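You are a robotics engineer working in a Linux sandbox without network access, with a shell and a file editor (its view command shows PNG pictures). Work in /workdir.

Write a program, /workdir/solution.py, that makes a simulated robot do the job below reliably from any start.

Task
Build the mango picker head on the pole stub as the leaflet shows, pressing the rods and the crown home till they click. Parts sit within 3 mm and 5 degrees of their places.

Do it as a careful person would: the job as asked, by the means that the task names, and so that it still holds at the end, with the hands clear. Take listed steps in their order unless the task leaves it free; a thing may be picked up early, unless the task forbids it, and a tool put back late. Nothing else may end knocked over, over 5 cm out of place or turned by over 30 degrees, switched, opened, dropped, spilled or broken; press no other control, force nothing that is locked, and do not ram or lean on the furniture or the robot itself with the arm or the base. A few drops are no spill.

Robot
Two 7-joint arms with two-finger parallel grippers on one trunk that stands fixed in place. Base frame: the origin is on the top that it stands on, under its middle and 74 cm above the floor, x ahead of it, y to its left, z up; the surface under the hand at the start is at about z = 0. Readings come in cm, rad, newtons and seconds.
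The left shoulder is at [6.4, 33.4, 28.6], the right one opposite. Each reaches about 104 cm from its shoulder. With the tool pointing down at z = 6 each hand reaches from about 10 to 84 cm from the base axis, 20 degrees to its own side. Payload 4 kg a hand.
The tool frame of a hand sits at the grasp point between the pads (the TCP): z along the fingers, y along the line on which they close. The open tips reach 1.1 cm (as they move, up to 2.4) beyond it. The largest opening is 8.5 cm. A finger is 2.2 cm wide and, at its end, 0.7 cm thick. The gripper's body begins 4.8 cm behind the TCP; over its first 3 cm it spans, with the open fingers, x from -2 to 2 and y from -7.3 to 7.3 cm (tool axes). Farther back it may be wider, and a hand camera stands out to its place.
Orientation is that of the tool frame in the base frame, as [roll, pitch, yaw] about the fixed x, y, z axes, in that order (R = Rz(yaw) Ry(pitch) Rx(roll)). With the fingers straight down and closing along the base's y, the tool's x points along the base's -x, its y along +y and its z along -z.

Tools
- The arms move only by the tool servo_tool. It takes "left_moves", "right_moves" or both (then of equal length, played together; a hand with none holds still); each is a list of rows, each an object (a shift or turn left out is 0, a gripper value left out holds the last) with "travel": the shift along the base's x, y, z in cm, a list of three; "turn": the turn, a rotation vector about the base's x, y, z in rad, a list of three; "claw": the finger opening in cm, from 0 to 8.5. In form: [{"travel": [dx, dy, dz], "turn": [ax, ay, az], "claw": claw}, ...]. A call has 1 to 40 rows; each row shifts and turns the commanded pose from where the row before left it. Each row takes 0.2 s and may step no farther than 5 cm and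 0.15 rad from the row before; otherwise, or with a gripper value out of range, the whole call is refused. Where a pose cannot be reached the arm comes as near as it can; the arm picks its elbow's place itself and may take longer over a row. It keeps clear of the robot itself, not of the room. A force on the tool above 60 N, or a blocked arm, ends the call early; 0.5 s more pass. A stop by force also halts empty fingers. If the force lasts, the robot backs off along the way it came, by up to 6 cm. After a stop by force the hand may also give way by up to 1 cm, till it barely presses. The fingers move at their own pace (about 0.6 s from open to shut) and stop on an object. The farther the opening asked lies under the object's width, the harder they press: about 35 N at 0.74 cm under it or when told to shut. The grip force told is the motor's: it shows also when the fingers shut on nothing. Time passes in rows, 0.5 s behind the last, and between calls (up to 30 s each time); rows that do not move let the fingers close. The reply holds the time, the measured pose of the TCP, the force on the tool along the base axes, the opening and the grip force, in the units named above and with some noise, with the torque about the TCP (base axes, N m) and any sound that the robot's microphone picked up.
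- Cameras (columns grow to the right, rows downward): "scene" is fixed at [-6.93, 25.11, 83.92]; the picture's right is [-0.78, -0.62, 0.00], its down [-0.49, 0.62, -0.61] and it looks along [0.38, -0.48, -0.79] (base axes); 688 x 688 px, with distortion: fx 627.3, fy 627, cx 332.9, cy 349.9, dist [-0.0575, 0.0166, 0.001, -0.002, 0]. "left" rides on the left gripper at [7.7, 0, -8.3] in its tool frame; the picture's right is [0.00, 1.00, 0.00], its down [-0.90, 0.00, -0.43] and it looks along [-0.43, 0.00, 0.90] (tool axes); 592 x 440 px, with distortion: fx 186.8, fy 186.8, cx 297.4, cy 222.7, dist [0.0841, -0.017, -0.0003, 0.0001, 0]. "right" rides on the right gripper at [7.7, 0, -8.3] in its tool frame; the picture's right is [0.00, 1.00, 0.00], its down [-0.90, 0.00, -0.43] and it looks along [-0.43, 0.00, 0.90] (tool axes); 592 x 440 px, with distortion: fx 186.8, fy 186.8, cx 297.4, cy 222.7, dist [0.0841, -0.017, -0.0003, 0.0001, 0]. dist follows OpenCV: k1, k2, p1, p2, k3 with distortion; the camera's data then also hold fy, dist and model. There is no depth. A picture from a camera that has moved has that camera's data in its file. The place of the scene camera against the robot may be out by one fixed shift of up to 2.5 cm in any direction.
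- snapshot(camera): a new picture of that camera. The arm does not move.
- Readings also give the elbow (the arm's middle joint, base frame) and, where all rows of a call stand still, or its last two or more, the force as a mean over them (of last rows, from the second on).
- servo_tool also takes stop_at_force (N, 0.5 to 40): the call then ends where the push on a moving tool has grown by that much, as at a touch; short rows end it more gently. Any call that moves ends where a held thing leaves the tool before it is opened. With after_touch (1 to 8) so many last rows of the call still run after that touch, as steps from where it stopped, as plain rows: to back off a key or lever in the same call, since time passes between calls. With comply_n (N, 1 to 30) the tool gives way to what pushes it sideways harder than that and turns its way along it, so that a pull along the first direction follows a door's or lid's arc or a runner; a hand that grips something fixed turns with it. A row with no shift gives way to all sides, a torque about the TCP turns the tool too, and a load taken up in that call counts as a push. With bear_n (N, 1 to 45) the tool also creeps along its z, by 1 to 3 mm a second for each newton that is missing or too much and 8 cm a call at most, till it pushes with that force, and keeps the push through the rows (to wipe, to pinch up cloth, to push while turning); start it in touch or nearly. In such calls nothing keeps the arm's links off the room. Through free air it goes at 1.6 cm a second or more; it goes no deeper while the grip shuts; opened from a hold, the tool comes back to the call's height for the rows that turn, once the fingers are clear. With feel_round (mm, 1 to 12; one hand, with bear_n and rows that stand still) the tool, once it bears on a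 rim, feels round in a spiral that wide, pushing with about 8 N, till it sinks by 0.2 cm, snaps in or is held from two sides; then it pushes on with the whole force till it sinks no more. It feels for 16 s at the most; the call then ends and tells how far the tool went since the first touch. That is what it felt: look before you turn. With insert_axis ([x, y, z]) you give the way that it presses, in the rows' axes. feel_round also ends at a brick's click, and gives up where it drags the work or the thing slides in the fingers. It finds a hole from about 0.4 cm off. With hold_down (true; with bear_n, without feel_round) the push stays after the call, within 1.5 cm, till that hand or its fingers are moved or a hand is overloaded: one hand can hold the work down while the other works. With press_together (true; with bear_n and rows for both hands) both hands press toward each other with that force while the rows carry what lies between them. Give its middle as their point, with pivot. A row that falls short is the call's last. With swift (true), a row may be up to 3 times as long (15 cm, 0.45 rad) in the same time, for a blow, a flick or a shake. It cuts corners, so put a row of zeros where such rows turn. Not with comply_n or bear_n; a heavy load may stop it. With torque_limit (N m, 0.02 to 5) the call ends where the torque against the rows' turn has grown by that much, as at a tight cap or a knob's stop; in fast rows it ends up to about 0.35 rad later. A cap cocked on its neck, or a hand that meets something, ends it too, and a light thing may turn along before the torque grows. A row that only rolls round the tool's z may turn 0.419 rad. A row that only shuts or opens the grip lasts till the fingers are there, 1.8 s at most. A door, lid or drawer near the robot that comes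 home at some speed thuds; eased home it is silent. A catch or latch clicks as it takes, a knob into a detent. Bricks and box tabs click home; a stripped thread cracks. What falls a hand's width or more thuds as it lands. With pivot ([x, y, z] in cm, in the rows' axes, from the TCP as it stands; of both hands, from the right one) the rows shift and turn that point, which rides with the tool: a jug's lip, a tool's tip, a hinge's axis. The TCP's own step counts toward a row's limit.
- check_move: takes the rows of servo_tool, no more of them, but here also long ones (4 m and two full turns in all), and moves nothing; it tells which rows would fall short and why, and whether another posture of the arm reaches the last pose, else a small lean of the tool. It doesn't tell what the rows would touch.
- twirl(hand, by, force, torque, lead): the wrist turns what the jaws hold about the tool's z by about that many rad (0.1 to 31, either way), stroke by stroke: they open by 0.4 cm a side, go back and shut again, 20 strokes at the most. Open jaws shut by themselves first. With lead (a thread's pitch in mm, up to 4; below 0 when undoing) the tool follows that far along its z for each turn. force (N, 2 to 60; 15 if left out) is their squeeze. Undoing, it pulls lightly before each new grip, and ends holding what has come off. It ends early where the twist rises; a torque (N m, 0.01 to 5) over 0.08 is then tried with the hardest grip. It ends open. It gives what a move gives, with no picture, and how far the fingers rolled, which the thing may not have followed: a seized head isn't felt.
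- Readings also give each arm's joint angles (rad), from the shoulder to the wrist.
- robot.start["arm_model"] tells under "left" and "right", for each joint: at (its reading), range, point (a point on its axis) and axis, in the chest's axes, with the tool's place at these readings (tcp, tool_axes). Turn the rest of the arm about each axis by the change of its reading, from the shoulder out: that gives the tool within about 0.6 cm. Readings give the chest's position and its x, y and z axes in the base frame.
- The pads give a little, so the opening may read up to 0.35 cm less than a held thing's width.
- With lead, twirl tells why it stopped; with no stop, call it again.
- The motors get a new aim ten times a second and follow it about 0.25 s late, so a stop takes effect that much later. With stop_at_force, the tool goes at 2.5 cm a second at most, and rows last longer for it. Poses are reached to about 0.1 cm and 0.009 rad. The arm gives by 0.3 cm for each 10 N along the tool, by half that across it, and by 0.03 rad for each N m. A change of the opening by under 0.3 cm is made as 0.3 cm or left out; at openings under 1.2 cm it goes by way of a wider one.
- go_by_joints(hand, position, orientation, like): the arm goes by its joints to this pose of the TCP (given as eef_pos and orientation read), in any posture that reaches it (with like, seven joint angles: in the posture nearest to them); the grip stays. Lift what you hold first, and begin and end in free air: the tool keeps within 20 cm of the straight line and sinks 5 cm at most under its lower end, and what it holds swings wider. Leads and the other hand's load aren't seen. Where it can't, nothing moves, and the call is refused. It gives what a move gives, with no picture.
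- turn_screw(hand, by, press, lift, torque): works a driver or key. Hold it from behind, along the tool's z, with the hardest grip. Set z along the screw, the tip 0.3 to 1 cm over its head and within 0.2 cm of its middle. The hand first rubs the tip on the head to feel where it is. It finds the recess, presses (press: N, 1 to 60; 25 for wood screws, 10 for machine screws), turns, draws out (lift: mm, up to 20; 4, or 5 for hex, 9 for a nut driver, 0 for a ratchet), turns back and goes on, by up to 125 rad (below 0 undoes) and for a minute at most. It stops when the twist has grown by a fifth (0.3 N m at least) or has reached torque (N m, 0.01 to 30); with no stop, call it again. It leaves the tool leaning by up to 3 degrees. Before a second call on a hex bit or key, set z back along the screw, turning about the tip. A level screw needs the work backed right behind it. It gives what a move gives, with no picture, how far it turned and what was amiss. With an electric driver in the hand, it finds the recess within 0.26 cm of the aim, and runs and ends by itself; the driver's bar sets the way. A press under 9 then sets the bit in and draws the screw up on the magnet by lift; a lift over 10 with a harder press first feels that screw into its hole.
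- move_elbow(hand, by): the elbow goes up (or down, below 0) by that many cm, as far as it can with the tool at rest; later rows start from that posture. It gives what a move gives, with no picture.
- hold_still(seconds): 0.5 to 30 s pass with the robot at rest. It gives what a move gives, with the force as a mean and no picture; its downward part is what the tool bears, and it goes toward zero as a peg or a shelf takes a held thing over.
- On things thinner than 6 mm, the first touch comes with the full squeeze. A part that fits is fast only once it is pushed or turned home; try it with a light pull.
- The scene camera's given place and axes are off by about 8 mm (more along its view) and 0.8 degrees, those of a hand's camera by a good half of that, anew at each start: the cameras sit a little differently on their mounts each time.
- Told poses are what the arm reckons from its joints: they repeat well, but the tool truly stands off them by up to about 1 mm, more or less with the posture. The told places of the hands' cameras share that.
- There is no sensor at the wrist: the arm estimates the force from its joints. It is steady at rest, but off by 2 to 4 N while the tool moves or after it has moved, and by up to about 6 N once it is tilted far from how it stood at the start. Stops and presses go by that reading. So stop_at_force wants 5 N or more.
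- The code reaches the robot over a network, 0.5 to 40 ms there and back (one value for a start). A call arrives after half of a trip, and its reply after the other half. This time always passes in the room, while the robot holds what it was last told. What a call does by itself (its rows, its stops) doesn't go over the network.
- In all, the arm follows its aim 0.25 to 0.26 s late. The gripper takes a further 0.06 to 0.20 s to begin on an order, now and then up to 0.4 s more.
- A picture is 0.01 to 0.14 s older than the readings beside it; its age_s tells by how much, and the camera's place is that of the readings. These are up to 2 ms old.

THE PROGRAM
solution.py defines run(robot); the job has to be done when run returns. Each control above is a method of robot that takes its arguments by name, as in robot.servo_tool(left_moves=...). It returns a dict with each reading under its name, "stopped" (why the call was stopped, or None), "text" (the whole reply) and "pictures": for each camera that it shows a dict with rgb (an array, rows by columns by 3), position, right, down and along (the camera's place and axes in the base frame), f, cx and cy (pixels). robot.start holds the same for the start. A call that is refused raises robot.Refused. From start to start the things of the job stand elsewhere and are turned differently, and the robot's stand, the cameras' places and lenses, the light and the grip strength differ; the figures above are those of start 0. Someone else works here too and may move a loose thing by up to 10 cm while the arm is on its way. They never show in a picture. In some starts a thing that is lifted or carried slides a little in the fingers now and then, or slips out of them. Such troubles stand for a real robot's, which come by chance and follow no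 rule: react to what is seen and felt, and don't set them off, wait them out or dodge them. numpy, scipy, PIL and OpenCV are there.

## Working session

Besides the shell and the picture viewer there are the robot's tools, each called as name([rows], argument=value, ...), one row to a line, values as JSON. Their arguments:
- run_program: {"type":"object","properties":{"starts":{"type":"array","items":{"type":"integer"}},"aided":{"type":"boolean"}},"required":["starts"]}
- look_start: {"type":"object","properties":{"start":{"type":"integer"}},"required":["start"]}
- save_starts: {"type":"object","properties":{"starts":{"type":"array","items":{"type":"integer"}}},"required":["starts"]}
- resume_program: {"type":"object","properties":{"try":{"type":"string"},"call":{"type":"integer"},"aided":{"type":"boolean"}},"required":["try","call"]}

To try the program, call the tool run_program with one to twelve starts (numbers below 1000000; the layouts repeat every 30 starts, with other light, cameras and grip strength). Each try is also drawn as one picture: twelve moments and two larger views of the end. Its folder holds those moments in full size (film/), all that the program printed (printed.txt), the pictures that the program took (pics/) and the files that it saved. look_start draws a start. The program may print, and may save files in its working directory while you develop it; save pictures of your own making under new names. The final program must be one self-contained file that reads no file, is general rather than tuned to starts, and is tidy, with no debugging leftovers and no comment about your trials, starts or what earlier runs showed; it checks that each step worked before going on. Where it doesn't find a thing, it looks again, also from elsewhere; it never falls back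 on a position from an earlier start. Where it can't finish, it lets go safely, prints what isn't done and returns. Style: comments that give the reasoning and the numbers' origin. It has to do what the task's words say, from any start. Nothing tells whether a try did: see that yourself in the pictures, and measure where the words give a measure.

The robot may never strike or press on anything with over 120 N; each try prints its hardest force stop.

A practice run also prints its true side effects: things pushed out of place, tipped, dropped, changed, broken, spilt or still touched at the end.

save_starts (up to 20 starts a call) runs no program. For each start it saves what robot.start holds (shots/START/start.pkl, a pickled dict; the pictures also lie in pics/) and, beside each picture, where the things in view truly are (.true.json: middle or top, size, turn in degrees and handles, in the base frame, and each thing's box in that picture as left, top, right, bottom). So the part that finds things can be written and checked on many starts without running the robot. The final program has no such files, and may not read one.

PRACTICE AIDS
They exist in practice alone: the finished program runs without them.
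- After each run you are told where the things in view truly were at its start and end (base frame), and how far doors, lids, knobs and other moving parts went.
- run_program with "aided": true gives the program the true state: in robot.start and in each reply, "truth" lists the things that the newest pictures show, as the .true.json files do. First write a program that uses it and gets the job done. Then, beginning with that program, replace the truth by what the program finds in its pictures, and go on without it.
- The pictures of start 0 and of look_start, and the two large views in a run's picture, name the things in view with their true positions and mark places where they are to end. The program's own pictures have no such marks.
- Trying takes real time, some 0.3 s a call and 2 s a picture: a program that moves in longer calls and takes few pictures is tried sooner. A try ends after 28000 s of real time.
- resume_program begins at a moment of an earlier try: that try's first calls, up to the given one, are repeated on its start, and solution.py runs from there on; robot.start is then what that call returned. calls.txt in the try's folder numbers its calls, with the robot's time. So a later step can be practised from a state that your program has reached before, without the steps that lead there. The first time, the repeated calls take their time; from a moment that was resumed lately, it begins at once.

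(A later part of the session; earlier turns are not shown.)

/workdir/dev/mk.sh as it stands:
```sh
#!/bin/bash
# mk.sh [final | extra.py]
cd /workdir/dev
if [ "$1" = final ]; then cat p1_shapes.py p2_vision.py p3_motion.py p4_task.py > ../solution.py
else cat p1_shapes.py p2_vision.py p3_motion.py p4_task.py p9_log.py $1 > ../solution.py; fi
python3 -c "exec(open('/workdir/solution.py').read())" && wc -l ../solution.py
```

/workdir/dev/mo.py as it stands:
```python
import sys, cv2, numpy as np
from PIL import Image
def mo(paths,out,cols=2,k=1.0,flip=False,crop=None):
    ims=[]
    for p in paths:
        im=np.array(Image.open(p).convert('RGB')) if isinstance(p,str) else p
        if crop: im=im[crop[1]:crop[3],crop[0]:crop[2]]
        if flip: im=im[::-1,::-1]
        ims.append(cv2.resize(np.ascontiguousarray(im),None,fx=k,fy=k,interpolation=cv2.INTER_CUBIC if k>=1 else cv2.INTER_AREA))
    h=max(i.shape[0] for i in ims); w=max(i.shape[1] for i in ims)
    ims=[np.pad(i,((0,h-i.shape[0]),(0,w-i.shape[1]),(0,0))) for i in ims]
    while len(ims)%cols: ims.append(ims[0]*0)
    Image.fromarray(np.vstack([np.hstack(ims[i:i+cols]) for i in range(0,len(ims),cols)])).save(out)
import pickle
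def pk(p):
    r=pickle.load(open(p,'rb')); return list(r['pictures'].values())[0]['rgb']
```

run_program(starts=[200,201,202,203,204,205,206,207,208,209])

```text
start 200: the program ran to its end; ended at 432 s after 260 calls; force stops 0; side effects: none; picture: runs/034_start200/film.png
truly, at the start (base frame, cm): picker hub middle [16.4, 7.2, 3.0], turned 82.0 degrees; fruit cushion middle [22.3, -5.6, 1.6], turned -26.0 degrees; basket rod middle [36.6, -12.9, 6.3], turned -81.0 degrees; basket rod middle [37.4, -17.8, 6.3], turned -81.0 degrees; basket rod middle [38.2, -22.7, 6.3], turned -81.0 degrees; basket rod middle [42.1, -12.0, 6.3], turned -81.0 degrees; basket rod middle [42.9, -16.9, 6.3], turned -81.0 degrees; basket rod middle [43.6, -21.9, 6.3], turned -81.0 degrees; finger crown middle [36.6, 17.4, 3.5], turned 70.0 degrees; rod block middle [40.1, -17.4, 1.7], turned -81.0 degrees; leaflet middle [69.3, 8.6, 13.3], turned -87.0 degrees
truly, at the end (base frame, cm): picker hub middle [34.0, 0.0, 8.0], turned 90.0 degrees; fruit cushion middle [33.9, -0.1, 10.6], turned -25.0 degrees; basket rod middle [38.1, 2.4, 14.5], turned 1.0 degrees; basket rod middle [34.0, -4.8, 14.5], turned -32.0 degrees; basket rod middle [29.8, 2.4, 14.5], turned -162.0 degrees; basket rod middle [38.1, -2.4, 14.5], turned -75.0 degrees; basket rod middle [29.8, -2.4, 14.5], turned 64.0 degrees; basket rod middle [34.0, 4.8, 14.5], turned -74.0 degrees; finger crown middle [34.0, 0.0, 22.3], turned 90.0 degrees; rod block middle [40.1, -17.4, 1.7], turned -81.0 degrees
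The picker head is built; the six rods and the crown clicked.
calls 260 pics 52 cpu 19

start 201: the program ran to its end; ended at 407 s after 250 calls; force stops 0; side effects: none; picture: runs/034_start201/film.png
truly, at the start (base frame, cm): picker hub middle [27.3, -1.9, 3.0], turned -40.0 degrees; fruit cushion middle [46.3, -5.5, 1.6], turned -22.0 degrees; basket rod middle [44.5, -23.1, 6.3], turned -109.0 degrees; basket rod middle [42.9, -27.8, 6.3], turned -109.0 degrees; basket rod middle [41.3, -32.5, 6.3], turned -109.0 degrees; basket rod middle [49.7, -24.9, 6.3], turned -109.0 degrees; basket rod middle [48.1, -29.6, 6.3], turned -109.0 degrees; basket rod middle [46.5, -34.3, 6.3], turned -109.0 degrees; finger crown middle [23.3, 14.3, 3.5], turned 90.0 degrees; leaflet middle [66.0, -1.6, 13.3], turned -89.0 degrees; rod block middle [45.5, -28.7, 1.7], turned -109.0 degrees
truly, at the end (base frame, cm): picker hub middle [34.0, -10.0, 8.0], turned -30.0 degrees; fruit cushion middle [33.9, -10.0, 10.6], turned -19.0 degrees; basket rod middle [38.1, -7.6, 14.5], turned 167.0 degrees; basket rod middle [34.0, -14.8, 14.5], turned -46.0 degrees; basket rod middle [29.8, -7.6, 14.5], turned 30.0 degrees; basket rod middle [38.1, -12.4, 14.5], turned -75.0 degrees; basket rod middle [29.8, -12.4, 14.5], turned -44.0 degrees; basket rod middle [34.0, -5.2, 14.5], turned -104.0 degrees; finger crown middle [34.0, -10.0, 22.3], turned 90.0 degrees; rod block middle [45.4, -28.7, 1.7], turned -109.0 degrees
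The picker head is built; the six rods and the crown clicked.
calls 250 pics 50 cpu 16

start 202: the program ran to its end; ended at 437 s after 278 calls; force stops 0; side effects: none; picture: runs/034_start202/film.png
truly, at the start (base frame, cm): picker hub middle [27.1, -2.5, 3.0], turned -31.0 degrees; fruit cushion middle [38.0, 12.2, 1.6], turned 21.0 degrees; basket rod middle [43.3, -10.9, 6.3], turned -87.0 degrees; basket rod middle [43.5, -15.9, 6.3], turned -87.0 degrees; basket rod middle [43.8, -20.9, 6.3], turned -87.0 degrees; basket rod middle [48.8, -10.6, 6.3], turned -87.0 degrees; basket rod middle [49.0, -15.6, 6.3], turned -87.0 degrees; basket rod middle [49.3, -20.6, 6.3], turned -87.0 degrees; finger crown middle [22.5, 15.0, 3.5], turned 21.0 degrees; rod block middle [46.3, -15.7, 1.7], turned -87.0 degrees; leaflet middle [65.8, 2.2, 13.3], turned -90.0 degrees
truly, at the end (base frame, cm): picker hub middle [34.0, 0.0, 8.0], turned -29.0 degrees; fruit cushion middle [34.0, 0.1, 10.6], turned -6.0 degrees; basket rod middle [38.1, 2.5, 14.5], turned 1.0 degrees; basket rod middle [34.1, -4.8, 14.5], turned -31.0 degrees; basket rod middle [29.8, 2.4, 14.5], turned 31.0 degrees; basket rod middle [38.2, -2.3, 14.5], turned -76.0 degrees; basket rod middle [29.9, -2.4, 14.5], turned 47.0 degrees; basket rod middle [33.9, 4.8, 14.5], turned -89.0 degrees; finger crown middle [34.0, 0.0, 22.3], turned 30.0 degrees; rod block middle [46.2, -15.7, 1.7], turned -87.0 degrees
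The picker head is built; the six rods and the crown clicked.
calls 278 pics 52 cpu 19

start 203: the program ran to its end; ended at 399 s after 240 calls; force stops 0; side effects: none; picture: runs/034_start203/film.png
truly, at the start (base frame, cm): picker hub middle [16.0, -1.6, 3.0], turned 143.0 degrees; fruit cushion middle [9.1, -16.4, 1.6], turned -127.0 degrees; basket rod middle [23.6, -19.3, 6.3], turned -107.0 degrees; basket rod middle [22.1, -24.1, 6.3], turned -107.0 degrees; basket rod middle [20.6, -28.9, 6.3], turned -107.0 degrees; basket rod middle [28.8, -20.9, 6.3], turned -107.0 degrees; basket rod middle [27.4, -25.7, 6.3], turned -107.0 degrees; basket rod middle [25.9, -30.5, 6.3], turned -107.0 degrees; finger crown middle [27.9, 22.5, 3.5], turned 176.0 degrees; leaflet middle [58.4, -9.4, 13.3], turned -84.0 degrees; rod block middle [24.7, -24.9, 1.7], turned -107.0 degrees
truly, at the end (base frame, cm): picker hub middle [24.0, -5.0, 8.0], turned 150.0 degrees; fruit cushion middle [23.9, -5.0, 10.6], turned -98.0 degrees; basket rod middle [28.1, -2.6, 14.5], turned 165.0 degrees; basket rod middle [24.0, -9.8, 14.5], turned -45.0 degrees; basket rod middle [19.8, -2.6, 14.5], turned -180.0 degrees; basket rod middle [28.1, -7.4, 14.5], turned -59.0 degrees; basket rod middle [19.8, -7.4, 14.5], turned -135.0 degrees; basket rod middle [23.9, -0.2, 14.5], turned -104.0 degrees; finger crown middle [24.0, -5.0, 22.3], turned 150.0 degrees; leaflet middle [58.4, -9.4, 13.3], turned -84.0 degrees; rod block middle [24.8, -24.8, 1.7], turned -107.0 degrees
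The picker head is built; the six rods and the crown clicked.
calls 240 pics 49 cpu 16

start 204: the program ran to its end; ended at 431 s after 282 calls; force stops 0; side effects: none; picture: runs/034_start204/film.png
truly, at the start (base frame, cm): picker hub middle [47.0, 15.9, 3.0], turned 62.0 degrees; fruit cushion middle [65.9, 14.1, 1.6], turned 147.0 degrees; basket rod middle [53.0, -8.8, 6.3], turned 169.0 degrees; basket rod middle [48.1, -7.9, 6.3], turned 169.0 degrees; basket rod middle [43.2, -6.9, 6.3], turned 169.0 degrees; basket rod middle [52.0, -14.2, 6.3], turned 169.0 degrees; basket rod middle [47.1, -13.3, 6.3], turned 169.0 degrees; basket rod middle [42.2, -12.3, 6.3], turned 169.0 degrees; finger crown middle [82.6, -8.3, 3.5], turned 14.0 degrees; leaflet middle [55.8, -31.5, 13.3], turned 179.0 degrees; rod block middle [47.6, -10.6, 1.7], turned 169.0 degrees
truly, at the end (base frame, cm): picker hub middle [55.0, 1.0, 8.0], turned 61.0 degrees; fruit cushion middle [55.0, 1.0, 10.6], turned 117.0 degrees; basket rod middle [59.8, 1.1, 14.5], turned -179.0 degrees; basket rod middle [52.6, 5.1, 14.5], turned -44.0 degrees; basket rod middle [52.7, -3.2, 14.5], turned -164.0 degrees; basket rod middle [57.4, 5.2, 14.5], turned -71.0 degrees; basket rod middle [50.2, 0.9, 14.5], turned -120.0 degrees; basket rod middle [57.5, -3.1, 14.5], turned -105.0 degrees; finger crown middle [55.0, 1.0, 22.3], turned 0.0 degrees; leaflet middle [55.8, -31.5, 13.3], turned 179.0 degrees; rod block middle [47.5, -10.5, 1.7], turned 170.0 degrees
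The picker head is built; the six rods and the crown clicked.
calls 282 pics 55 cpu 18

start 205: the program ran to its end; ended at 453 s after 272 calls; force stops 0; side effects: none; picture: runs/034_start205/film.png
truly, at the start (base frame, cm): picker hub middle [13.7, -13.6, 3.0], turned 169.0 degrees; fruit cushion middle [45.9, -7.2, 1.6], turned 76.0 degrees; basket rod middle [38.0, -26.8, 6.3], turned -97.0 degrees; basket rod middle [37.4, -31.8, 6.3], turned -97.0 degrees; basket rod middle [36.7, -36.7, 6.3], turned -97.0 degrees; basket rod middle [43.5, -27.5, 6.3], turned -97.0 degrees; basket rod middle [42.8, -32.5, 6.3], turned -97.0 degrees; basket rod middle [42.2, -37.4, 6.3], turned -97.0 degrees; finger crown middle [39.9, 10.9, 3.5], turned -144.0 degrees; leaflet middle [64.0, -23.8, 13.3], turned -100.0 degrees; rod block middle [40.1, -32.1, 1.7], turned -97.0 degrees
truly, at the end (base frame, cm): picker hub middle [34.0, -15.0, 8.0], turned -149.0 degrees; fruit cushion middle [34.0, -15.1, 10.6], turned 77.0 degrees; basket rod middle [38.1, -12.6, 14.5], turned -13.0 degrees; basket rod middle [34.0, -19.8, 14.5], turned -47.0 degrees; basket rod middle [29.8, -12.6, 14.5], turned 33.0 degrees; basket rod middle [38.2, -17.4, 14.5], turned -76.0 degrees; basket rod middle [29.9, -17.4, 14.5], turned -32.0 degrees; basket rod middle [33.9, -10.2, 14.5], turned -104.0 degrees; finger crown middle [34.0, -15.0, 22.3], turned -150.0 degrees; rod block middle [40.1, -32.1, 1.7], turned -97.0 degrees; leaflet middle [64.0, -23.8, 13.3], turned -100.0 degrees
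Mishap with the rod: stopped in row 4 (right hand): the held thing left the tool; the commanded pose is now the measured one
found rod: ([37.9, -26.7, 6.5], 1) 
The picker head is built; the six rods and the crown clicked.
calls 272 pics 56 cpu 22

start 206: the program ran to its end; ended at 421 s after 251 calls; force stops 0; side effects: none; picture: runs/034_start206/film.png
truly, at the start (base frame, cm): picker hub middle [14.2, 2.4, 3.0], turned -178.0 degrees; fruit cushion middle [49.8, 0.5, 1.6], turned -111.0 degrees; basket rod middle [38.1, -24.8, 6.3], turned -65.0 degrees; basket rod middle [40.2, -29.3, 6.3], turned -65.0 degrees; basket rod middle [42.3, -33.8, 6.3], turned -65.0 degrees; basket rod middle [43.1, -22.5, 6.3], turned -65.0 degrees; basket rod middle [45.2, -27.0, 6.3], turned -65.0 degrees; basket rod middle [47.3, -31.5, 6.3], turned -65.0 degrees; finger crown middle [40.2, 25.8, 3.5], turned 173.0 degrees; rod block middle [42.7, -28.2, 1.7], turned -65.0 degrees; leaflet middle [68.3, -11.1, 13.3], turned -87.0 degrees
truly, at the end (base frame, cm): picker hub middle [34.0, -10.0, 8.0], turned -150.0 degrees; fruit cushion middle [34.0, -10.0, 10.6], turned -97.0 degrees; basket rod middle [38.1, -7.6, 14.5], turned -149.0 degrees; basket rod middle [34.0, -14.8, 14.5], turned -30.0 degrees; basket rod middle [29.8, -7.6, 14.5], turned 30.0 degrees; basket rod middle [38.1, -12.4, 14.5], turned -76.0 degrees; basket rod middle [29.8, -12.4, 14.5], turned 45.0 degrees; basket rod middle [34.0, -5.2, 14.5], turned -59.0 degrees; finger crown middle [34.0, -10.0, 22.3], turned 150.0 degrees; rod block middle [42.7, -28.1, 1.7], turned -65.0 degrees
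The picker head is built; the six rods and the crown clicked.
calls 251 pics 50 cpu 15

start 207: the program ran to its end; ended at 409 s after 256 calls; force stops 0; side effects: none; picture: runs/034_start207/film.png
truly, at the start (base frame, cm): picker hub middle [28.6, 7.5, 3.0], turned 77.0 degrees; fruit cushion middle [46.7, -13.4, 1.6], turned -145.0 degrees; basket rod middle [21.7, -20.0, 6.3], turned -110.0 degrees; basket rod middle [20.0, -24.7, 6.3], turned -110.0 degrees; basket rod middle [18.3, -29.4, 6.3], turned -110.0 degrees; basket rod middle [26.9, -21.8, 6.3], turned -110.0 degrees; basket rod middle [25.2, -26.5, 6.3], turned -110.0 degrees; basket rod middle [23.5, -31.2, 6.3], turned -110.0 degrees; finger crown middle [22.5, 25.6, 3.5], turned -139.0 degrees; leaflet middle [65.7, -21.1, 13.3], turned -81.0 degrees; rod block middle [22.6, -25.6, 1.7], turned -110.0 degrees
truly, at the end (base frame, cm): picker hub middle [34.0, -10.0, 8.0], turned 90.0 degrees; fruit cushion middle [34.0, -10.0, 10.6], turned -161.0 degrees; basket rod middle [38.1, -7.6, 14.5], turned -165.0 degrees; basket rod middle [33.9, -14.8, 14.5], turned -60.0 degrees; basket rod middle [29.8, -7.6, 14.5], turned 179.0 degrees; basket rod middle [38.1, -12.4, 14.5], turned -60.0 degrees; basket rod middle [29.8, -12.4, 14.5], turned -136.0 degrees; basket rod middle [34.0, -5.2, 14.5], turned -104.0 degrees; finger crown middle [34.0, -10.0, 22.3], turned -151.0 degrees; rod block middle [22.6, -25.7, 1.7], turned -110.0 degrees; leaflet middle [65.7, -21.1, 13.3], turned -81.0 degrees
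The picker head is built; the six rods and the crown clicked.
calls 256 pics 50 cpu 16

start 208: the program ran to its end; ended at 484 s after 295 calls; force stops 0; side effects: none; picture: runs/034_start208/film.png
truly, at the start (base frame, cm): picker hub middle [16.1, -6.5, 3.0], turned 56.0 degrees; fruit cushion middle [39.8, 5.7, 1.6], turned 119.0 degrees; basket rod middle [26.6, -32.1, 6.3], turned -115.0 degrees; basket rod middle [24.5, -36.6, 6.3], turned -115.0 degrees; basket rod middle [22.4, -41.2, 6.3], turned -115.0 degrees; basket rod middle [31.6, -34.4, 6.3], turned -115.0 degrees; basket rod middle [29.5, -38.9, 6.3], turned -115.0 degrees; basket rod middle [27.4, -43.5, 6.3], turned -115.0 degrees; finger crown middle [37.0, 20.7, 3.5], turned -30.0 degrees; leaflet middle [65.0, -13.2, 13.3], turned -81.0 degrees; rod block middle [27.0, -37.8, 1.7], turned -115.0 degrees
truly, at the end (base frame, cm): picker hub middle [34.0, -15.0, 8.0], turned 90.0 degrees; fruit cushion middle [33.9, -15.0, 10.6], turned 107.0 degrees; basket rod middle [38.1, -12.6, 14.5], turned -92.0 degrees; basket rod middle [33.9, -19.8, 14.5], turned 30.0 degrees; basket rod middle [29.8, -12.6, 14.5], turned -45.0 degrees; basket rod middle [38.1, -17.4, 14.5], turned -105.0 degrees; basket rod middle [29.8, -17.4, 14.5], turned -120.0 degrees; basket rod middle [34.0, -10.2, 14.5], turned -120.0 degrees; finger crown middle [34.0, -15.0, 22.3], turned -30.0 degrees; leaflet middle [65.0, -13.2, 13.3], turned -81.0 degrees; rod block middle [27.0, -37.8, 1.7], turned -115.0 degrees
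Mishap with the rod: stopped in row 14 (right hand): the held thing left the tool; the commanded pose is now the measured one
found rod: ([39.8, -20.0, 0.2], 92) 
The picker head is built; the six rods and the crown clicked.
calls 295 pics 64 cpu 24

start 209: the program ran to its end; ended at 487 s after 278 calls; force stops 0; side effects: none; picture: runs/034_start209/film.png
truly, at the start (base frame, cm): picker hub middle [18.1, 18.1, 3.0], turned 169.0 degrees; fruit cushion middle [43.1, -12.9, 1.6], turned 135.0 degrees; basket rod middle [21.6, -22.4, 6.3], turned -103.0 degrees; basket rod middle [20.5, -27.3, 6.3], turned -103.0 degrees; basket rod middle [19.4, -32.2, 6.3], turned -103.0 degrees; basket rod middle [26.9, -23.6, 6.3], turned -103.0 degrees; basket rod middle [25.8, -28.5, 6.3], turned -103.0 degrees; basket rod middle [24.7, -33.4, 6.3], turned -103.0 degrees; finger crown middle [35.7, 28.1, 3.5], turned 165.0 degrees; leaflet middle [64.0, -16.1, 13.3], turned -95.0 degrees; rod block middle [23.1, -27.9, 1.7], turned -103.0 degrees
truly, at the end (base frame, cm): picker hub middle [29.0, -5.0, 8.0], turned 90.0 degrees; fruit cushion middle [28.9, -5.0, 10.6], turned 120.0 degrees; basket rod middle [33.1, -2.6, 14.5], turned -157.0 degrees; basket rod middle [29.0, -9.8, 14.5], turned -60.0 degrees; basket rod middle [24.8, -2.6, 14.5], turned -136.0 degrees; basket rod middle [33.1, -7.4, 14.5], turned -45.0 degrees; basket rod middle [24.8, -7.4, 14.5], turned -149.0 degrees; finger crown middle [29.0, -5.0, 22.3], turned 90.0 degrees
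Mishap with the hub: stopped in row 4 (right hand): the held thing left the tool; the commanded pose is now the measured one
found hub: ([19.4, 16.3, 3.0], 0) 
The picker head is built; the six rods and the crown clicked.
calls 278 pics 57 cpu 33
```

View /workdir/runs/034_start209/film.png

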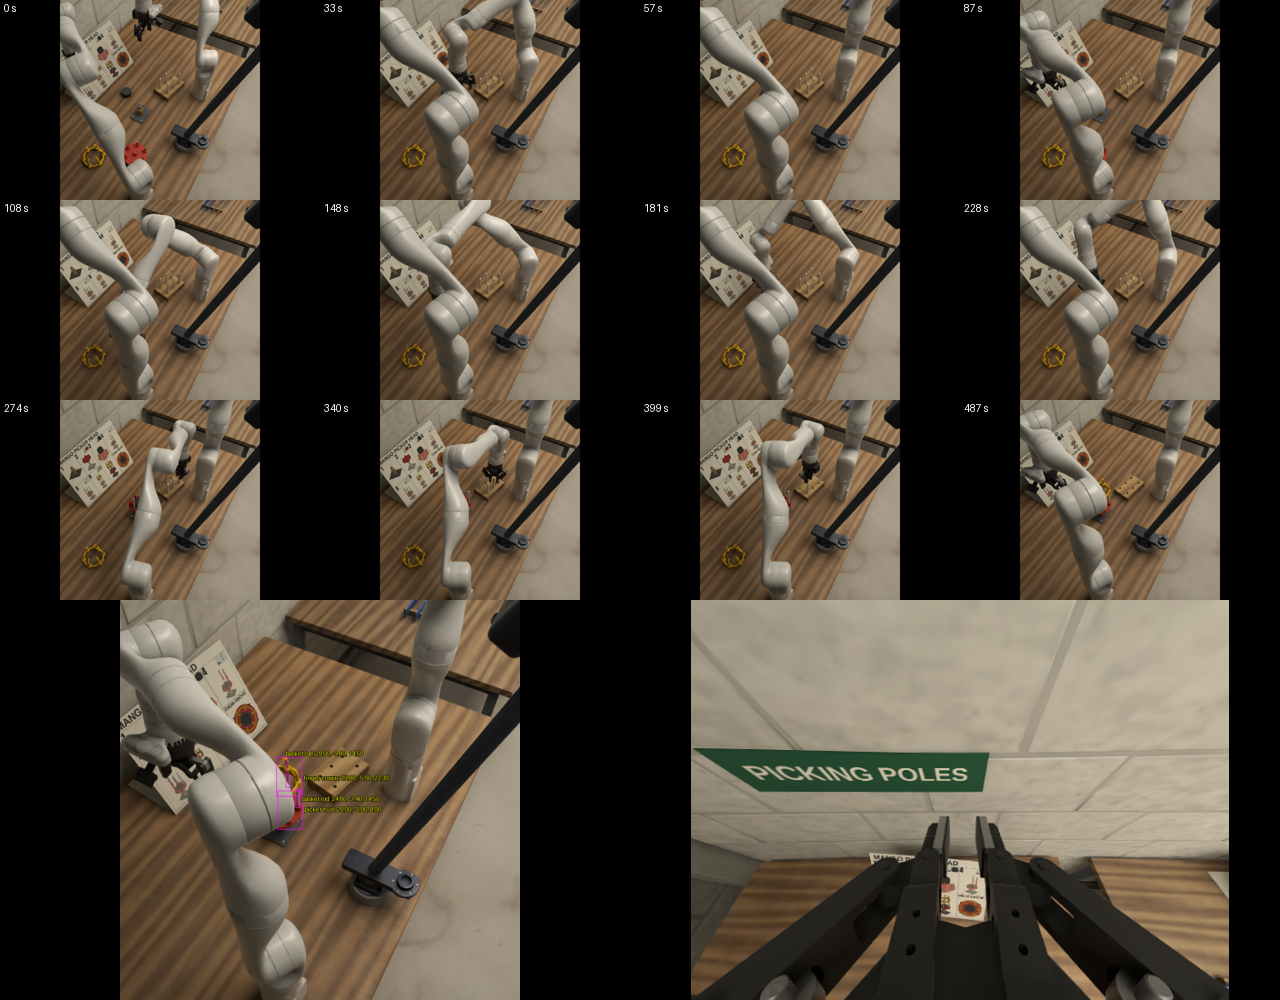

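```bash
cd /workdir/dev; ./mk.sh final; md5sum ../solution.py; grep -c "snap\|click" ../runs/034_start209/log.txt; grep "heard" ../runs/034_start209/log.txt | sed 's/.*#\([0-9]*\) .*\({.heard[^}]*}\).*/\1 \2/' | tr '\n' ' '
```

```text
1639 ../solution.py
6da458afdf92e7990e11a2f35c807e26  ../solution.py
8
113 {'heard': 'snap'} 142 {'heard': 'snap'} 164 {'heard': 'snap'} 187 {'heard': 'snap'} 210 {'heard': 'snap'} 236 {'heard': 'snap'} 273 {'heard': 'snap'} 
```

run_program(starts=[300,301,302,303,304,305,306,307,308,309,310,311])

```text
start 300: the program ran to its end; ended at 444 s after 260 calls; force stops 0; side effects: none; picture: runs/035_start300/film.png
truly, at the start (base frame, cm): picker hub middle [48.5, -9.4, 3.0], turned 73.0 degrees; fruit cushion middle [15.4, 9.8, 1.6], turned 128.0 degrees; basket rod middle [22.0, -22.6, 6.3], turned -76.0 degrees; basket rod middle [23.3, -27.4, 6.3], turned -76.0 degrees; basket rod middle [24.5, -32.3, 6.3], turned -76.0 degrees; basket rod middle [27.4, -21.2, 6.3], turned -76.0 degrees; basket rod middle [28.6, -26.0, 6.3], turned -76.0 degrees; basket rod middle [29.9, -30.9, 6.3], turned -76.0 degrees; finger crown middle [20.3, -3.8, 3.5], turned 27.0 degrees; leaflet middle [68.0, -7.1, 13.3], turned -90.0 degrees; rod block middle [26.0, -26.7, 1.7], turned -76.0 degrees
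truly, at the end (base frame, cm): picker hub middle [34.0, -5.0, 8.0], turned 90.0 degrees; fruit cushion middle [34.0, -5.1, 10.6], turned 98.0 degrees; basket rod middle [38.1, -2.6, 14.5], turned -117.0 degrees; basket rod middle [33.9, -9.8, 14.5], turned -30.0 degrees; basket rod middle [29.8, -2.6, 14.5], turned -11.0 degrees; basket rod middle [38.1, -7.4, 14.5], turned -45.0 degrees; basket rod middle [29.8, -7.4, 14.5], turned -147.0 degrees; basket rod middle [34.0, -0.2, 14.5], turned -75.0 degrees; finger crown middle [34.0, -5.0, 22.3], turned 30.0 degrees
The picker head is built; the six rods and the crown clicked.

start 301: the program ran to its end; ended at 389 s after 245 calls; force stops 0; side effects: none; picture: runs/035_start301/film.png
truly, at the start (base frame, cm): picker hub middle [21.4, 3.1, 3.0], turned 178.0 degrees; fruit cushion middle [42.8, 0.6, 1.6], turned -102.0 degrees; basket rod middle [27.7, -12.0, 6.3], turned -106.0 degrees; basket rod middle [26.4, -16.8, 6.3], turned -106.0 degrees; basket rod middle [25.0, -21.7, 6.3], turned -106.0 degrees; basket rod middle [33.0, -13.5, 6.3], turned -106.0 degrees; basket rod middle [31.7, -18.3, 6.3], turned -106.0 degrees; basket rod middle [30.3, -23.1, 6.3], turned -106.0 degrees; finger crown middle [31.1, 18.3, 3.5], turned 120.0 degrees; leaflet middle [59.0, 9.3, 13.3], turned -87.0 degrees; rod block middle [29.0, -17.6, 1.7], turned -106.0 degrees
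truly, at the end (base frame, cm): picker hub middle [29.0, 0.0, 8.0], turned 150.0 degrees; fruit cushion middle [29.0, 0.0, 10.6], turned -75.0 degrees; basket rod middle [33.1, 2.4, 14.5], turned 165.0 degrees; basket rod middle [29.0, -4.8, 14.5], turned -12.0 degrees; basket rod middle [24.8, 2.4, 14.5], turned -151.0 degrees; basket rod middle [33.1, -2.4, 14.5], turned -46.0 degrees; basket rod middle [24.8, -2.4, 14.5], turned -47.0 degrees; basket rod middle [29.0, 4.8, 14.5], turned -104.0 degrees; finger crown middle [29.0, 0.0, 22.3], turned 89.0 degrees; leaflet middle [59.0, 9.3, 13.3], turned -87.0 degrees
The picker head is built; the six rods and the crown clicked.

start 302: the program ran to its end; ended at 469 s after 255 calls; force stops 0; side effects: none; picture: runs/035_start302/film.png
truly, at the start (base frame, cm): picker hub middle [15.1, -10.3, 3.0], turned -21.0 degrees; fruit cushion middle [23.3, 3.6, 1.6], turned -50.0 degrees; basket rod middle [30.0, -22.2, 6.3], turned -77.0 degrees; basket rod middle [31.2, -27.1, 6.3], turned -77.0 degrees; basket rod middle [32.3, -32.0, 6.3], turned -77.0 degrees; basket rod middle [35.4, -21.0, 6.3], turned -77.0 degrees; basket rod middle [36.5, -25.9, 6.3], turned -77.0 degrees; basket rod middle [37.7, -30.7, 6.3], turned -77.0 degrees; finger crown middle [31.7, 27.1, 3.5], turned 158.0 degrees; leaflet middle [58.9, -0.7, 13.3], turned -85.0 degrees; rod block middle [33.9, -26.5, 1.7], turned -77.0 degrees
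truly, at the end (base frame, cm): picker hub middle [24.0, -10.0, 8.0], turned 30.0 degrees; fruit cushion middle [24.0, -10.0, 10.6], turned -51.0 degrees; basket rod middle [28.1, -7.6, 14.5], turned -134.0 degrees; basket rod middle [23.9, -14.8, 14.5], turned -16.0 degrees; basket rod middle [19.8, -7.6, 14.5], turned 28.0 degrees; basket rod middle [28.1, -12.4, 14.5], turned -76.0 degrees; basket rod middle [19.8, -12.4, 14.5], turned 44.0 degrees; basket rod middle [24.0, -5.2, 14.5], turned -76.0 degrees; finger crown middle [24.0, -10.0, 22.3], turned 150.0 degrees; rod block middle [33.9, -26.5, 1.7], turned -77.0 degrees; leaflet middle [58.9, -0.7, 13.3], turned -85.0 degrees
The picker head is built; the six rods and the crown clicked.

start 303: the program ran to its end; ended at 412 s after 245 calls; force stops 0; side effects: none; picture: runs/035_start303/film.png
truly, at the start (base frame, cm): picker hub middle [32.6, 11.2, 3.0], turned 100.0 degrees; fruit cushion middle [44.0, 28.2, 1.6], turned -103.0 degrees; basket rod middle [10.0, -4.2, 6.3], turned -82.0 degrees; basket rod middle [10.7, -9.1, 6.3], turned -82.0 degrees; basket rod middle [11.4, -14.1, 6.3], turned -82.0 degrees; basket rod middle [15.5, -3.5, 6.3], turned -82.0 degrees; basket rod middle [16.2, -8.4, 6.3], turned -82.0 degrees; basket rod middle [16.8, -13.4, 6.3], turned -82.0 degrees; finger crown middle [23.5, 36.2, 3.5], turned 111.0 degrees; leaflet middle [55.0, -5.6, 13.3], turned -96.0 degrees; rod block middle [13.4, -8.8, 1.7], turned -82.0 degrees
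truly, at the end (base frame, cm): picker hub middle [24.0, 0.0, 8.0], turned 90.0 degrees; fruit cushion middle [23.9, 0.0, 10.6], turned -148.0 degrees; basket rod middle [28.1, 2.4, 14.5], turned -88.0 degrees; basket rod middle [24.0, -4.8, 14.5], turned -30.0 degrees; basket rod middle [19.8, 2.4, 14.5], turned -151.0 degrees; basket rod middle [28.1, -2.4, 14.5], turned -16.0 degrees; basket rod middle [19.8, -2.4, 14.5], turned -46.0 degrees; basket rod middle [24.0, 4.8, 14.5], turned -75.0 degrees; finger crown middle [24.0, 0.0, 22.3], turned 90.0 degrees; leaflet middle [55.0, -5.6, 13.3], turned -96.0 degrees
The picker head is built; the six rods and the crown clicked.

start 304: the program ran to its end; ended at 445 s after 252 calls; force stops 0; side effects: none; picture: runs/035_start304/film.png
truly, at the start (base frame, cm): picker hub middle [23.6, 18.0, 3.0], turned 176.0 degrees; fruit cushion middle [46.8, 10.5, 1.6], turned 0.0 degrees; basket rod middle [26.5, -5.7, 6.3], turned -117.0 degrees; basket rod middle [24.2, -10.1, 6.3], turned -117.0 degrees; basket rod middle [21.9, -14.6, 6.3], turned -117.0 degrees; basket rod middle [31.4, -8.2, 6.3], turned -117.0 degrees; basket rod middle [29.1, -12.6, 6.3], turned -117.0 degrees; basket rod middle [26.8, -17.1, 6.3], turned -117.0 degrees; finger crown middle [46.6, 32.9, 3.5], turned -153.0 degrees; leaflet middle [64.2, 2.6, 13.3], turned -91.0 degrees; rod block middle [26.7, -11.4, 1.7], turned -117.0 degrees
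truly, at the end (base frame, cm): picker hub middle [34.0, 5.0, 8.0], turned 150.0 degrees; fruit cushion middle [33.9, 5.0, 10.6], turned 0.0 degrees; basket rod middle [34.0, 0.2, 14.5], turned -33.0 degrees; basket rod middle [29.8, 7.4, 14.5], turned -151.0 degrees; basket rod middle [38.1, 2.6, 14.5], turned -59.0 degrees; basket rod middle [29.8, 2.6, 14.5], turned -136.0 degrees; basket rod middle [34.0, 9.8, 14.5], turned -119.0 degrees; finger crown middle [34.0, 5.0, 22.3], turned -150.0 degrees; leaflet middle [64.2, 2.6, 13.3], turned -91.0 degrees
The picker head is built; the six rods and the crown clicked.

start 305: the program ran to its end; ended at 406 s after 258 calls; force stops 0; side effects: none; picture: runs/035_start305/film.png
truly, at the start (base frame, cm): picker hub middle [29.6, 5.4, 3.0], turned 175.0 degrees; fruit cushion middle [44.6, 1.7, 1.6], turned 139.0 degrees; basket rod middle [33.6, -17.6, 6.3], turned -96.0 degrees; basket rod middle [33.0, -22.5, 6.3], turned -96.0 degrees; basket rod middle [32.4, -27.5, 6.3], turned -96.0 degrees; basket rod middle [39.0, -18.2, 6.3], turned -96.0 degrees; basket rod middle [38.5, -23.2, 6.3], turned -96.0 degrees; basket rod middle [37.9, -28.1, 6.3], turned -96.0 degrees; finger crown middle [22.0, 24.3, 3.5], turned 40.0 degrees; rod block middle [35.7, -22.8, 1.7], turned -96.0 degrees; leaflet middle [67.9, -4.1, 13.3], turned -79.0 degrees
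truly, at the end (base frame, cm): picker hub middle [34.0, -5.0, 8.0], turned -151.0 degrees; fruit cushion middle [34.0, -5.0, 10.6], turned 127.0 degrees; basket rod middle [38.2, -2.7, 14.5], turned 180.0 degrees; basket rod middle [33.9, -9.8, 14.5], turned -31.0 degrees; basket rod middle [29.9, -2.6, 14.5], turned 29.0 degrees; basket rod middle [38.1, -7.5, 14.5], turned -61.0 degrees; basket rod middle [29.8, -7.4, 14.5], turned -106.0 degrees; basket rod middle [34.0, -0.2, 14.5], turned -91.0 degrees; finger crown middle [34.0, -5.0, 22.3], turned 29.0 degrees; rod block middle [35.7, -22.8, 1.7], turned -97.0 degrees
The picker head is built; the six rods and the crown clicked.

start 306: the program ran to its end; ended at 392 s after 248 calls; force stops 0; side effects: none; picture: runs/035_start306/film.png
truly, at the start (base frame, cm): picker hub middle [39.3, 14.4, 3.0], turned -64.0 degrees; fruit cushion middle [45.4, -2.8, 1.6], turned 160.0 degrees; basket rod middle [28.5, -11.6, 6.3], turned -79.0 degrees; basket rod middle [29.5, -16.6, 6.3], turned -79.0 degrees; basket rod middle [30.4, -21.5, 6.3], turned -79.0 degrees; basket rod middle [33.9, -10.6, 6.3], turned -79.0 degrees; basket rod middle [34.9, -15.5, 6.3], turned -79.0 degrees; basket rod middle [35.8, -20.4, 6.3], turned -79.0 degrees; finger crown middle [45.0, 34.0, 3.5], turned -87.0 degrees; rod block middle [32.2, -16.0, 1.7], turned -79.0 degrees; leaflet middle [67.1, 7.3, 13.3], turned -81.0 degrees
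truly, at the end (base frame, cm): picker hub middle [34.0, 0.0, 8.0], turned -90.0 degrees; fruit cushion middle [34.0, 0.0, 10.6], turned 130.0 degrees; basket rod middle [38.1, 2.4, 14.5], turned -134.0 degrees; basket rod middle [34.0, -4.8, 14.5], turned -30.0 degrees; basket rod middle [29.8, 2.4, 14.5], turned -150.0 degrees; basket rod middle [38.1, -2.4, 14.5], turned -29.0 degrees; basket rod middle [29.8, -2.4, 14.5], turned -55.0 degrees; basket rod middle [34.0, 4.8, 14.5], turned -75.0 degrees; finger crown middle [34.0, 0.0, 22.3], turned -90.0 degrees; leaflet middle [67.1, 7.3, 13.3], turned -81.0 degrees
The picker head is built; the six rods and the crown clicked.

start 307: the program ran to its end; ended at 425 s after 249 calls; force stops 0; side effects: none; picture: runs/035_start307/film.png
truly, at the start (base frame, cm): picker hub middle [17.7, -2.7, 3.0], turned 154.0 degrees; fruit cushion middle [42.3, 1.0, 1.6], turned -96.0 degrees; basket rod middle [38.4, -7.6, 6.3], turned -103.0 degrees; basket rod middle [37.3, -12.5, 6.3], turned -103.0 degrees; basket rod middle [36.2, -17.3, 6.3], turned -103.0 degrees; basket rod middle [43.8, -8.8, 6.3], turned -103.0 degrees; basket rod middle [42.7, -13.7, 6.3], turned -103.0 degrees; basket rod middle [41.6, -18.6, 6.3], turned -103.0 degrees; finger crown middle [30.1, 20.6, 3.5], turned 72.0 degrees; rod block middle [40.0, -13.1, 1.7], turned -103.0 degrees; leaflet middle [66.7, 0.5, 13.3], turned -89.0 degrees
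truly, at the end (base frame, cm): picker hub middle [34.0, 5.0, 8.0], turned 150.0 degrees; fruit cushion middle [34.0, 5.0, 10.6], turned -79.0 degrees; basket rod middle [38.1, 7.4, 14.5], turned 165.0 degrees; basket rod middle [34.0, 0.2, 14.5], turned -30.0 degrees; basket rod middle [29.8, 7.4, 14.5], turned -150.0 degrees; basket rod middle [38.1, 2.6, 14.5], turned -44.0 degrees; basket rod middle [29.8, 2.6, 14.5], turned -46.0 degrees; basket rod middle [34.0, 9.8, 14.5], turned -104.0 degrees; finger crown middle [34.0, 5.0, 22.3], turned 90.0 degrees; rod block middle [40.0, -13.1, 1.7], turned -103.0 degrees
The picker head is built; the six rods and the crown clicked.

start 308: the program ran to its end; ended at 491 s after 286 calls; force stops 0; side effects: none; picture: runs/035_start308/film.png
truly, at the start (base frame, cm): picker hub middle [5.0, 15.2, 3.0], turned -158.0 degrees; fruit cushion middle [17.1, 0.0, 1.6], turned 110.0 degrees; basket rod middle [30.7, -9.5, 6.3], turned -90.0 degrees; basket rod middle [30.7, -14.5, 6.3], turned -90.0 degrees; basket rod middle [30.7, -19.5, 6.3], turned -90.0 degrees; basket rod middle [36.2, -9.5, 6.3], turned -90.0 degrees; basket rod middle [36.2, -14.5, 6.3], turned -90.0 degrees; basket rod middle [36.2, -19.5, 6.3], turned -90.0 degrees; finger crown middle [29.9, 29.4, 3.5], turned 85.0 degrees; leaflet middle [62.7, -1.1, 13.3], turned -81.0 degrees; rod block middle [33.5, -14.5, 1.7], turned -90.0 degrees
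truly, at the end (base frame, cm): picker hub middle [29.0, 5.0, 8.0], turned -149.0 degrees; fruit cushion middle [29.0, 4.9, 10.6], turned 110.0 degrees; basket rod middle [33.1, 7.4, 14.5], turned 1.0 degrees; basket rod middle [29.0, 0.2, 14.5], turned -31.0 degrees; basket rod middle [24.8, 7.3, 14.5], turned 13.0 degrees; basket rod middle [33.2, 2.6, 14.5], turned -75.0 degrees; basket rod middle [24.9, 2.5, 14.5], turned 61.0 degrees; basket rod middle [29.0, 9.8, 14.5], turned -88.0 degrees; finger crown middle [29.0, 5.0, 22.3], turned 90.0 degrees; leaflet middle [62.7, -1.1, 13.3], turned -81.0 degrees
Mishap with the crown: stopped in row 12 (right hand): the held thing left the tool; the commanded pose is now the measured one
The picker head is built; the six rods and the crown clicked.

start 309: the program ran to its end; ended at 453 s after 269 calls; force stops 0; side effects: none; picture: runs/035_start309/film.png
truly, at the start (base frame, cm): picker hub middle [34.2, 20.0, 3.0], turned -139.0 degrees; fruit cushion middle [20.9, 1.7, 1.6], turned -75.0 degrees; basket rod middle [29.2, -23.7, 6.3], turned -126.0 degrees; basket rod middle [26.3, -27.8, 6.3], turned -126.0 degrees; basket rod middle [23.4, -31.9, 6.3], turned -126.0 degrees; basket rod middle [33.7, -26.9, 6.3], turned -126.0 degrees; basket rod middle [30.7, -31.0, 6.3], turned -126.0 degrees; basket rod middle [27.8, -35.1, 6.3], turned -126.0 degrees; finger crown middle [48.3, -6.9, 3.5], turned -70.0 degrees; rod block middle [28.5, -29.4, 1.7], turned -126.0 degrees; leaflet middle [66.8, 1.2, 13.3], turned -88.0 degrees
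truly, at the end (base frame, cm): picker hub middle [34.0, -5.0, 8.0], turned -150.0 degrees; fruit cushion middle [34.0, -5.0, 10.6], turned -75.0 degrees; basket rod middle [38.1, -2.6, 14.5], turned 150.0 degrees; basket rod middle [29.8, -2.6, 14.5], turned -166.0 degrees; basket rod middle [38.1, -7.4, 14.5], turned -60.0 degrees; basket rod middle [29.8, -7.4, 14.5], turned -166.0 degrees; basket rod middle [34.0, -0.2, 14.5], turned -120.0 degrees; finger crown middle [34.0, -5.0, 22.3], turned -90.0 degrees
The picker head is built; the six rods and the crown clicked.

start 310: the program ran to its end; ended at 446 s after 257 calls; force stops 0; side effects: none; picture: runs/035_start310/film.png
truly, at the start (base frame, cm): picker hub middle [22.3, 13.7, 3.0], turned -156.0 degrees; fruit cushion middle [48.4, 17.5, 1.6], turned -141.0 degrees; basket rod middle [16.0, -13.3, 6.3], turned -63.0 degrees; basket rod middle [18.3, -17.8, 6.3], turned -63.0 degrees; basket rod middle [20.5, -22.2, 6.3], turned -63.0 degrees; basket rod middle [20.9, -10.8, 6.3], turned -63.0 degrees; basket rod middle [23.2, -15.3, 6.3], turned -63.0 degrees; basket rod middle [25.4, -19.7, 6.3], turned -63.0 degrees; finger crown middle [34.6, 32.3, 3.5], turned 168.0 degrees; leaflet middle [54.0, -11.5, 13.3], turned -78.0 degrees; rod block middle [20.7, -16.5, 1.7], turned -63.0 degrees
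truly, at the end (base frame, cm): picker hub middle [29.0, -5.0, 8.0], turned -150.0 degrees; fruit cushion middle [29.0, -5.0, 10.6], turned -158.0 degrees; basket rod middle [33.1, -2.6, 14.5], turned 61.0 degrees; basket rod middle [29.0, -9.8, 14.5], turned -30.0 degrees; basket rod middle [24.8, -2.6, 14.5], turned -151.0 degrees; basket rod middle [33.1, -7.4, 14.5], turned -61.0 degrees; basket rod middle [24.8, -7.4, 14.5], turned -46.0 degrees; basket rod middle [29.0, -0.2, 14.5], turned -60.0 degrees; finger crown middle [29.0, -5.0, 22.3], turned 90.0 degrees
The picker head is built; the six rods and the crown clicked.

start 311: the program ran to its end; ended at 456 s after 270 calls; force stops 0; side effects: none; picture: runs/035_start311/film.png
truly, at the start (base frame, cm): picker hub middle [22.1, -7.4, 3.0], turned 75.0 degrees; fruit cushion middle [50.4, 11.7, 1.6], turned 112.0 degrees; basket rod middle [21.2, -30.9, 6.3], turned -86.0 degrees; basket rod middle [21.6, -35.9, 6.3], turned -86.0 degrees; basket rod middle [22.0, -40.9, 6.3], turned -86.0 degrees; basket rod middle [26.7, -30.5, 6.3], turned -86.0 degrees; basket rod middle [27.1, -35.5, 6.3], turned -86.0 degrees; basket rod middle [27.4, -40.5, 6.3], turned -86.0 degrees; finger crown middle [35.4, 14.3, 3.5], turned 83.0 degrees; leaflet middle [65.8, -21.3, 13.3], turned -106.0 degrees; rod block middle [24.3, -35.7, 1.7], turned -86.0 degrees
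truly, at the end (base frame, cm): picker hub middle [34.0, -15.0, 8.0], turned 90.0 degrees; fruit cushion middle [34.0, -15.0, 10.6], turned 144.0 degrees; basket rod middle [38.1, -12.6, 14.5], turned -60.0 degrees; basket rod middle [34.0, -19.8, 14.5], turned -31.0 degrees; basket rod middle [29.8, -12.6, 14.5], turned -32.0 degrees; basket rod middle [38.1, -17.4, 14.5], turned -89.0 degrees; basket rod middle [29.8, -17.4, 14.5], turned -91.0 degrees; basket rod middle [34.0, -10.2, 14.5], turned -90.0 degrees; finger crown middle [34.0, -15.0, 22.3], turned 90.0 degrees
The picker head is built; the six rods and the crown clicked.
```

```bash
cd /workdir/dev; python3 - <<'E'
import glob
from mo import mo
f=[]
for s in (304,309): f+=sorted(glob.glob(f'/workdir/runs/035_start{s}/pics/*.png'))[-2:]
mo(f,'/tmp/a.png',cols=2,k=1.0)
E
```

```text
(no output)
```

View /tmp/a.png

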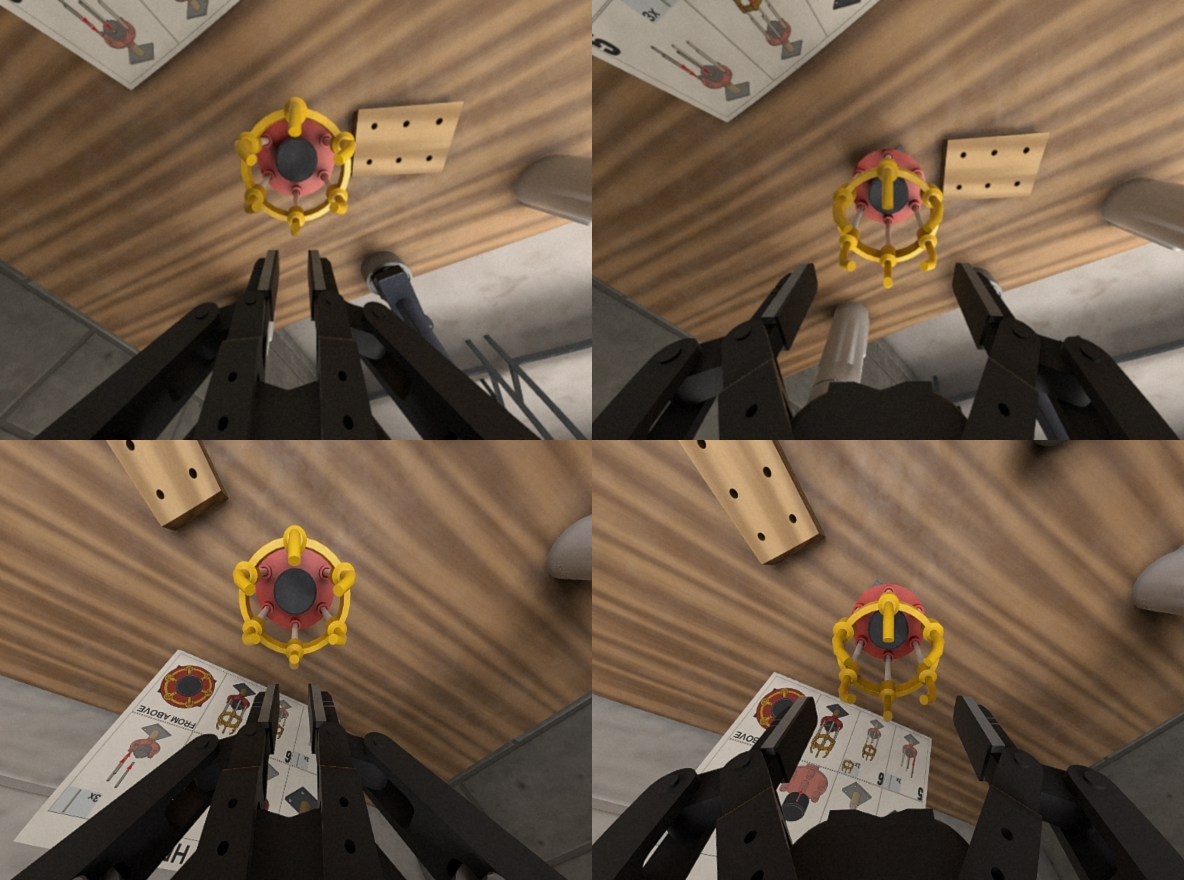

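```bash
cd /workdir/dev; python3 - <<'E'
import glob
from mo import mo
f=[]
for s in (304,309): f+=sorted(glob.glob(f'/workdir/runs/035_start{s}/pics/*.png'))[-7:-3]
mo(f,'/tmp/a.png',cols=4,k=0.9,crop=(130,40,460,380))
E
```

```text
(no output)
```

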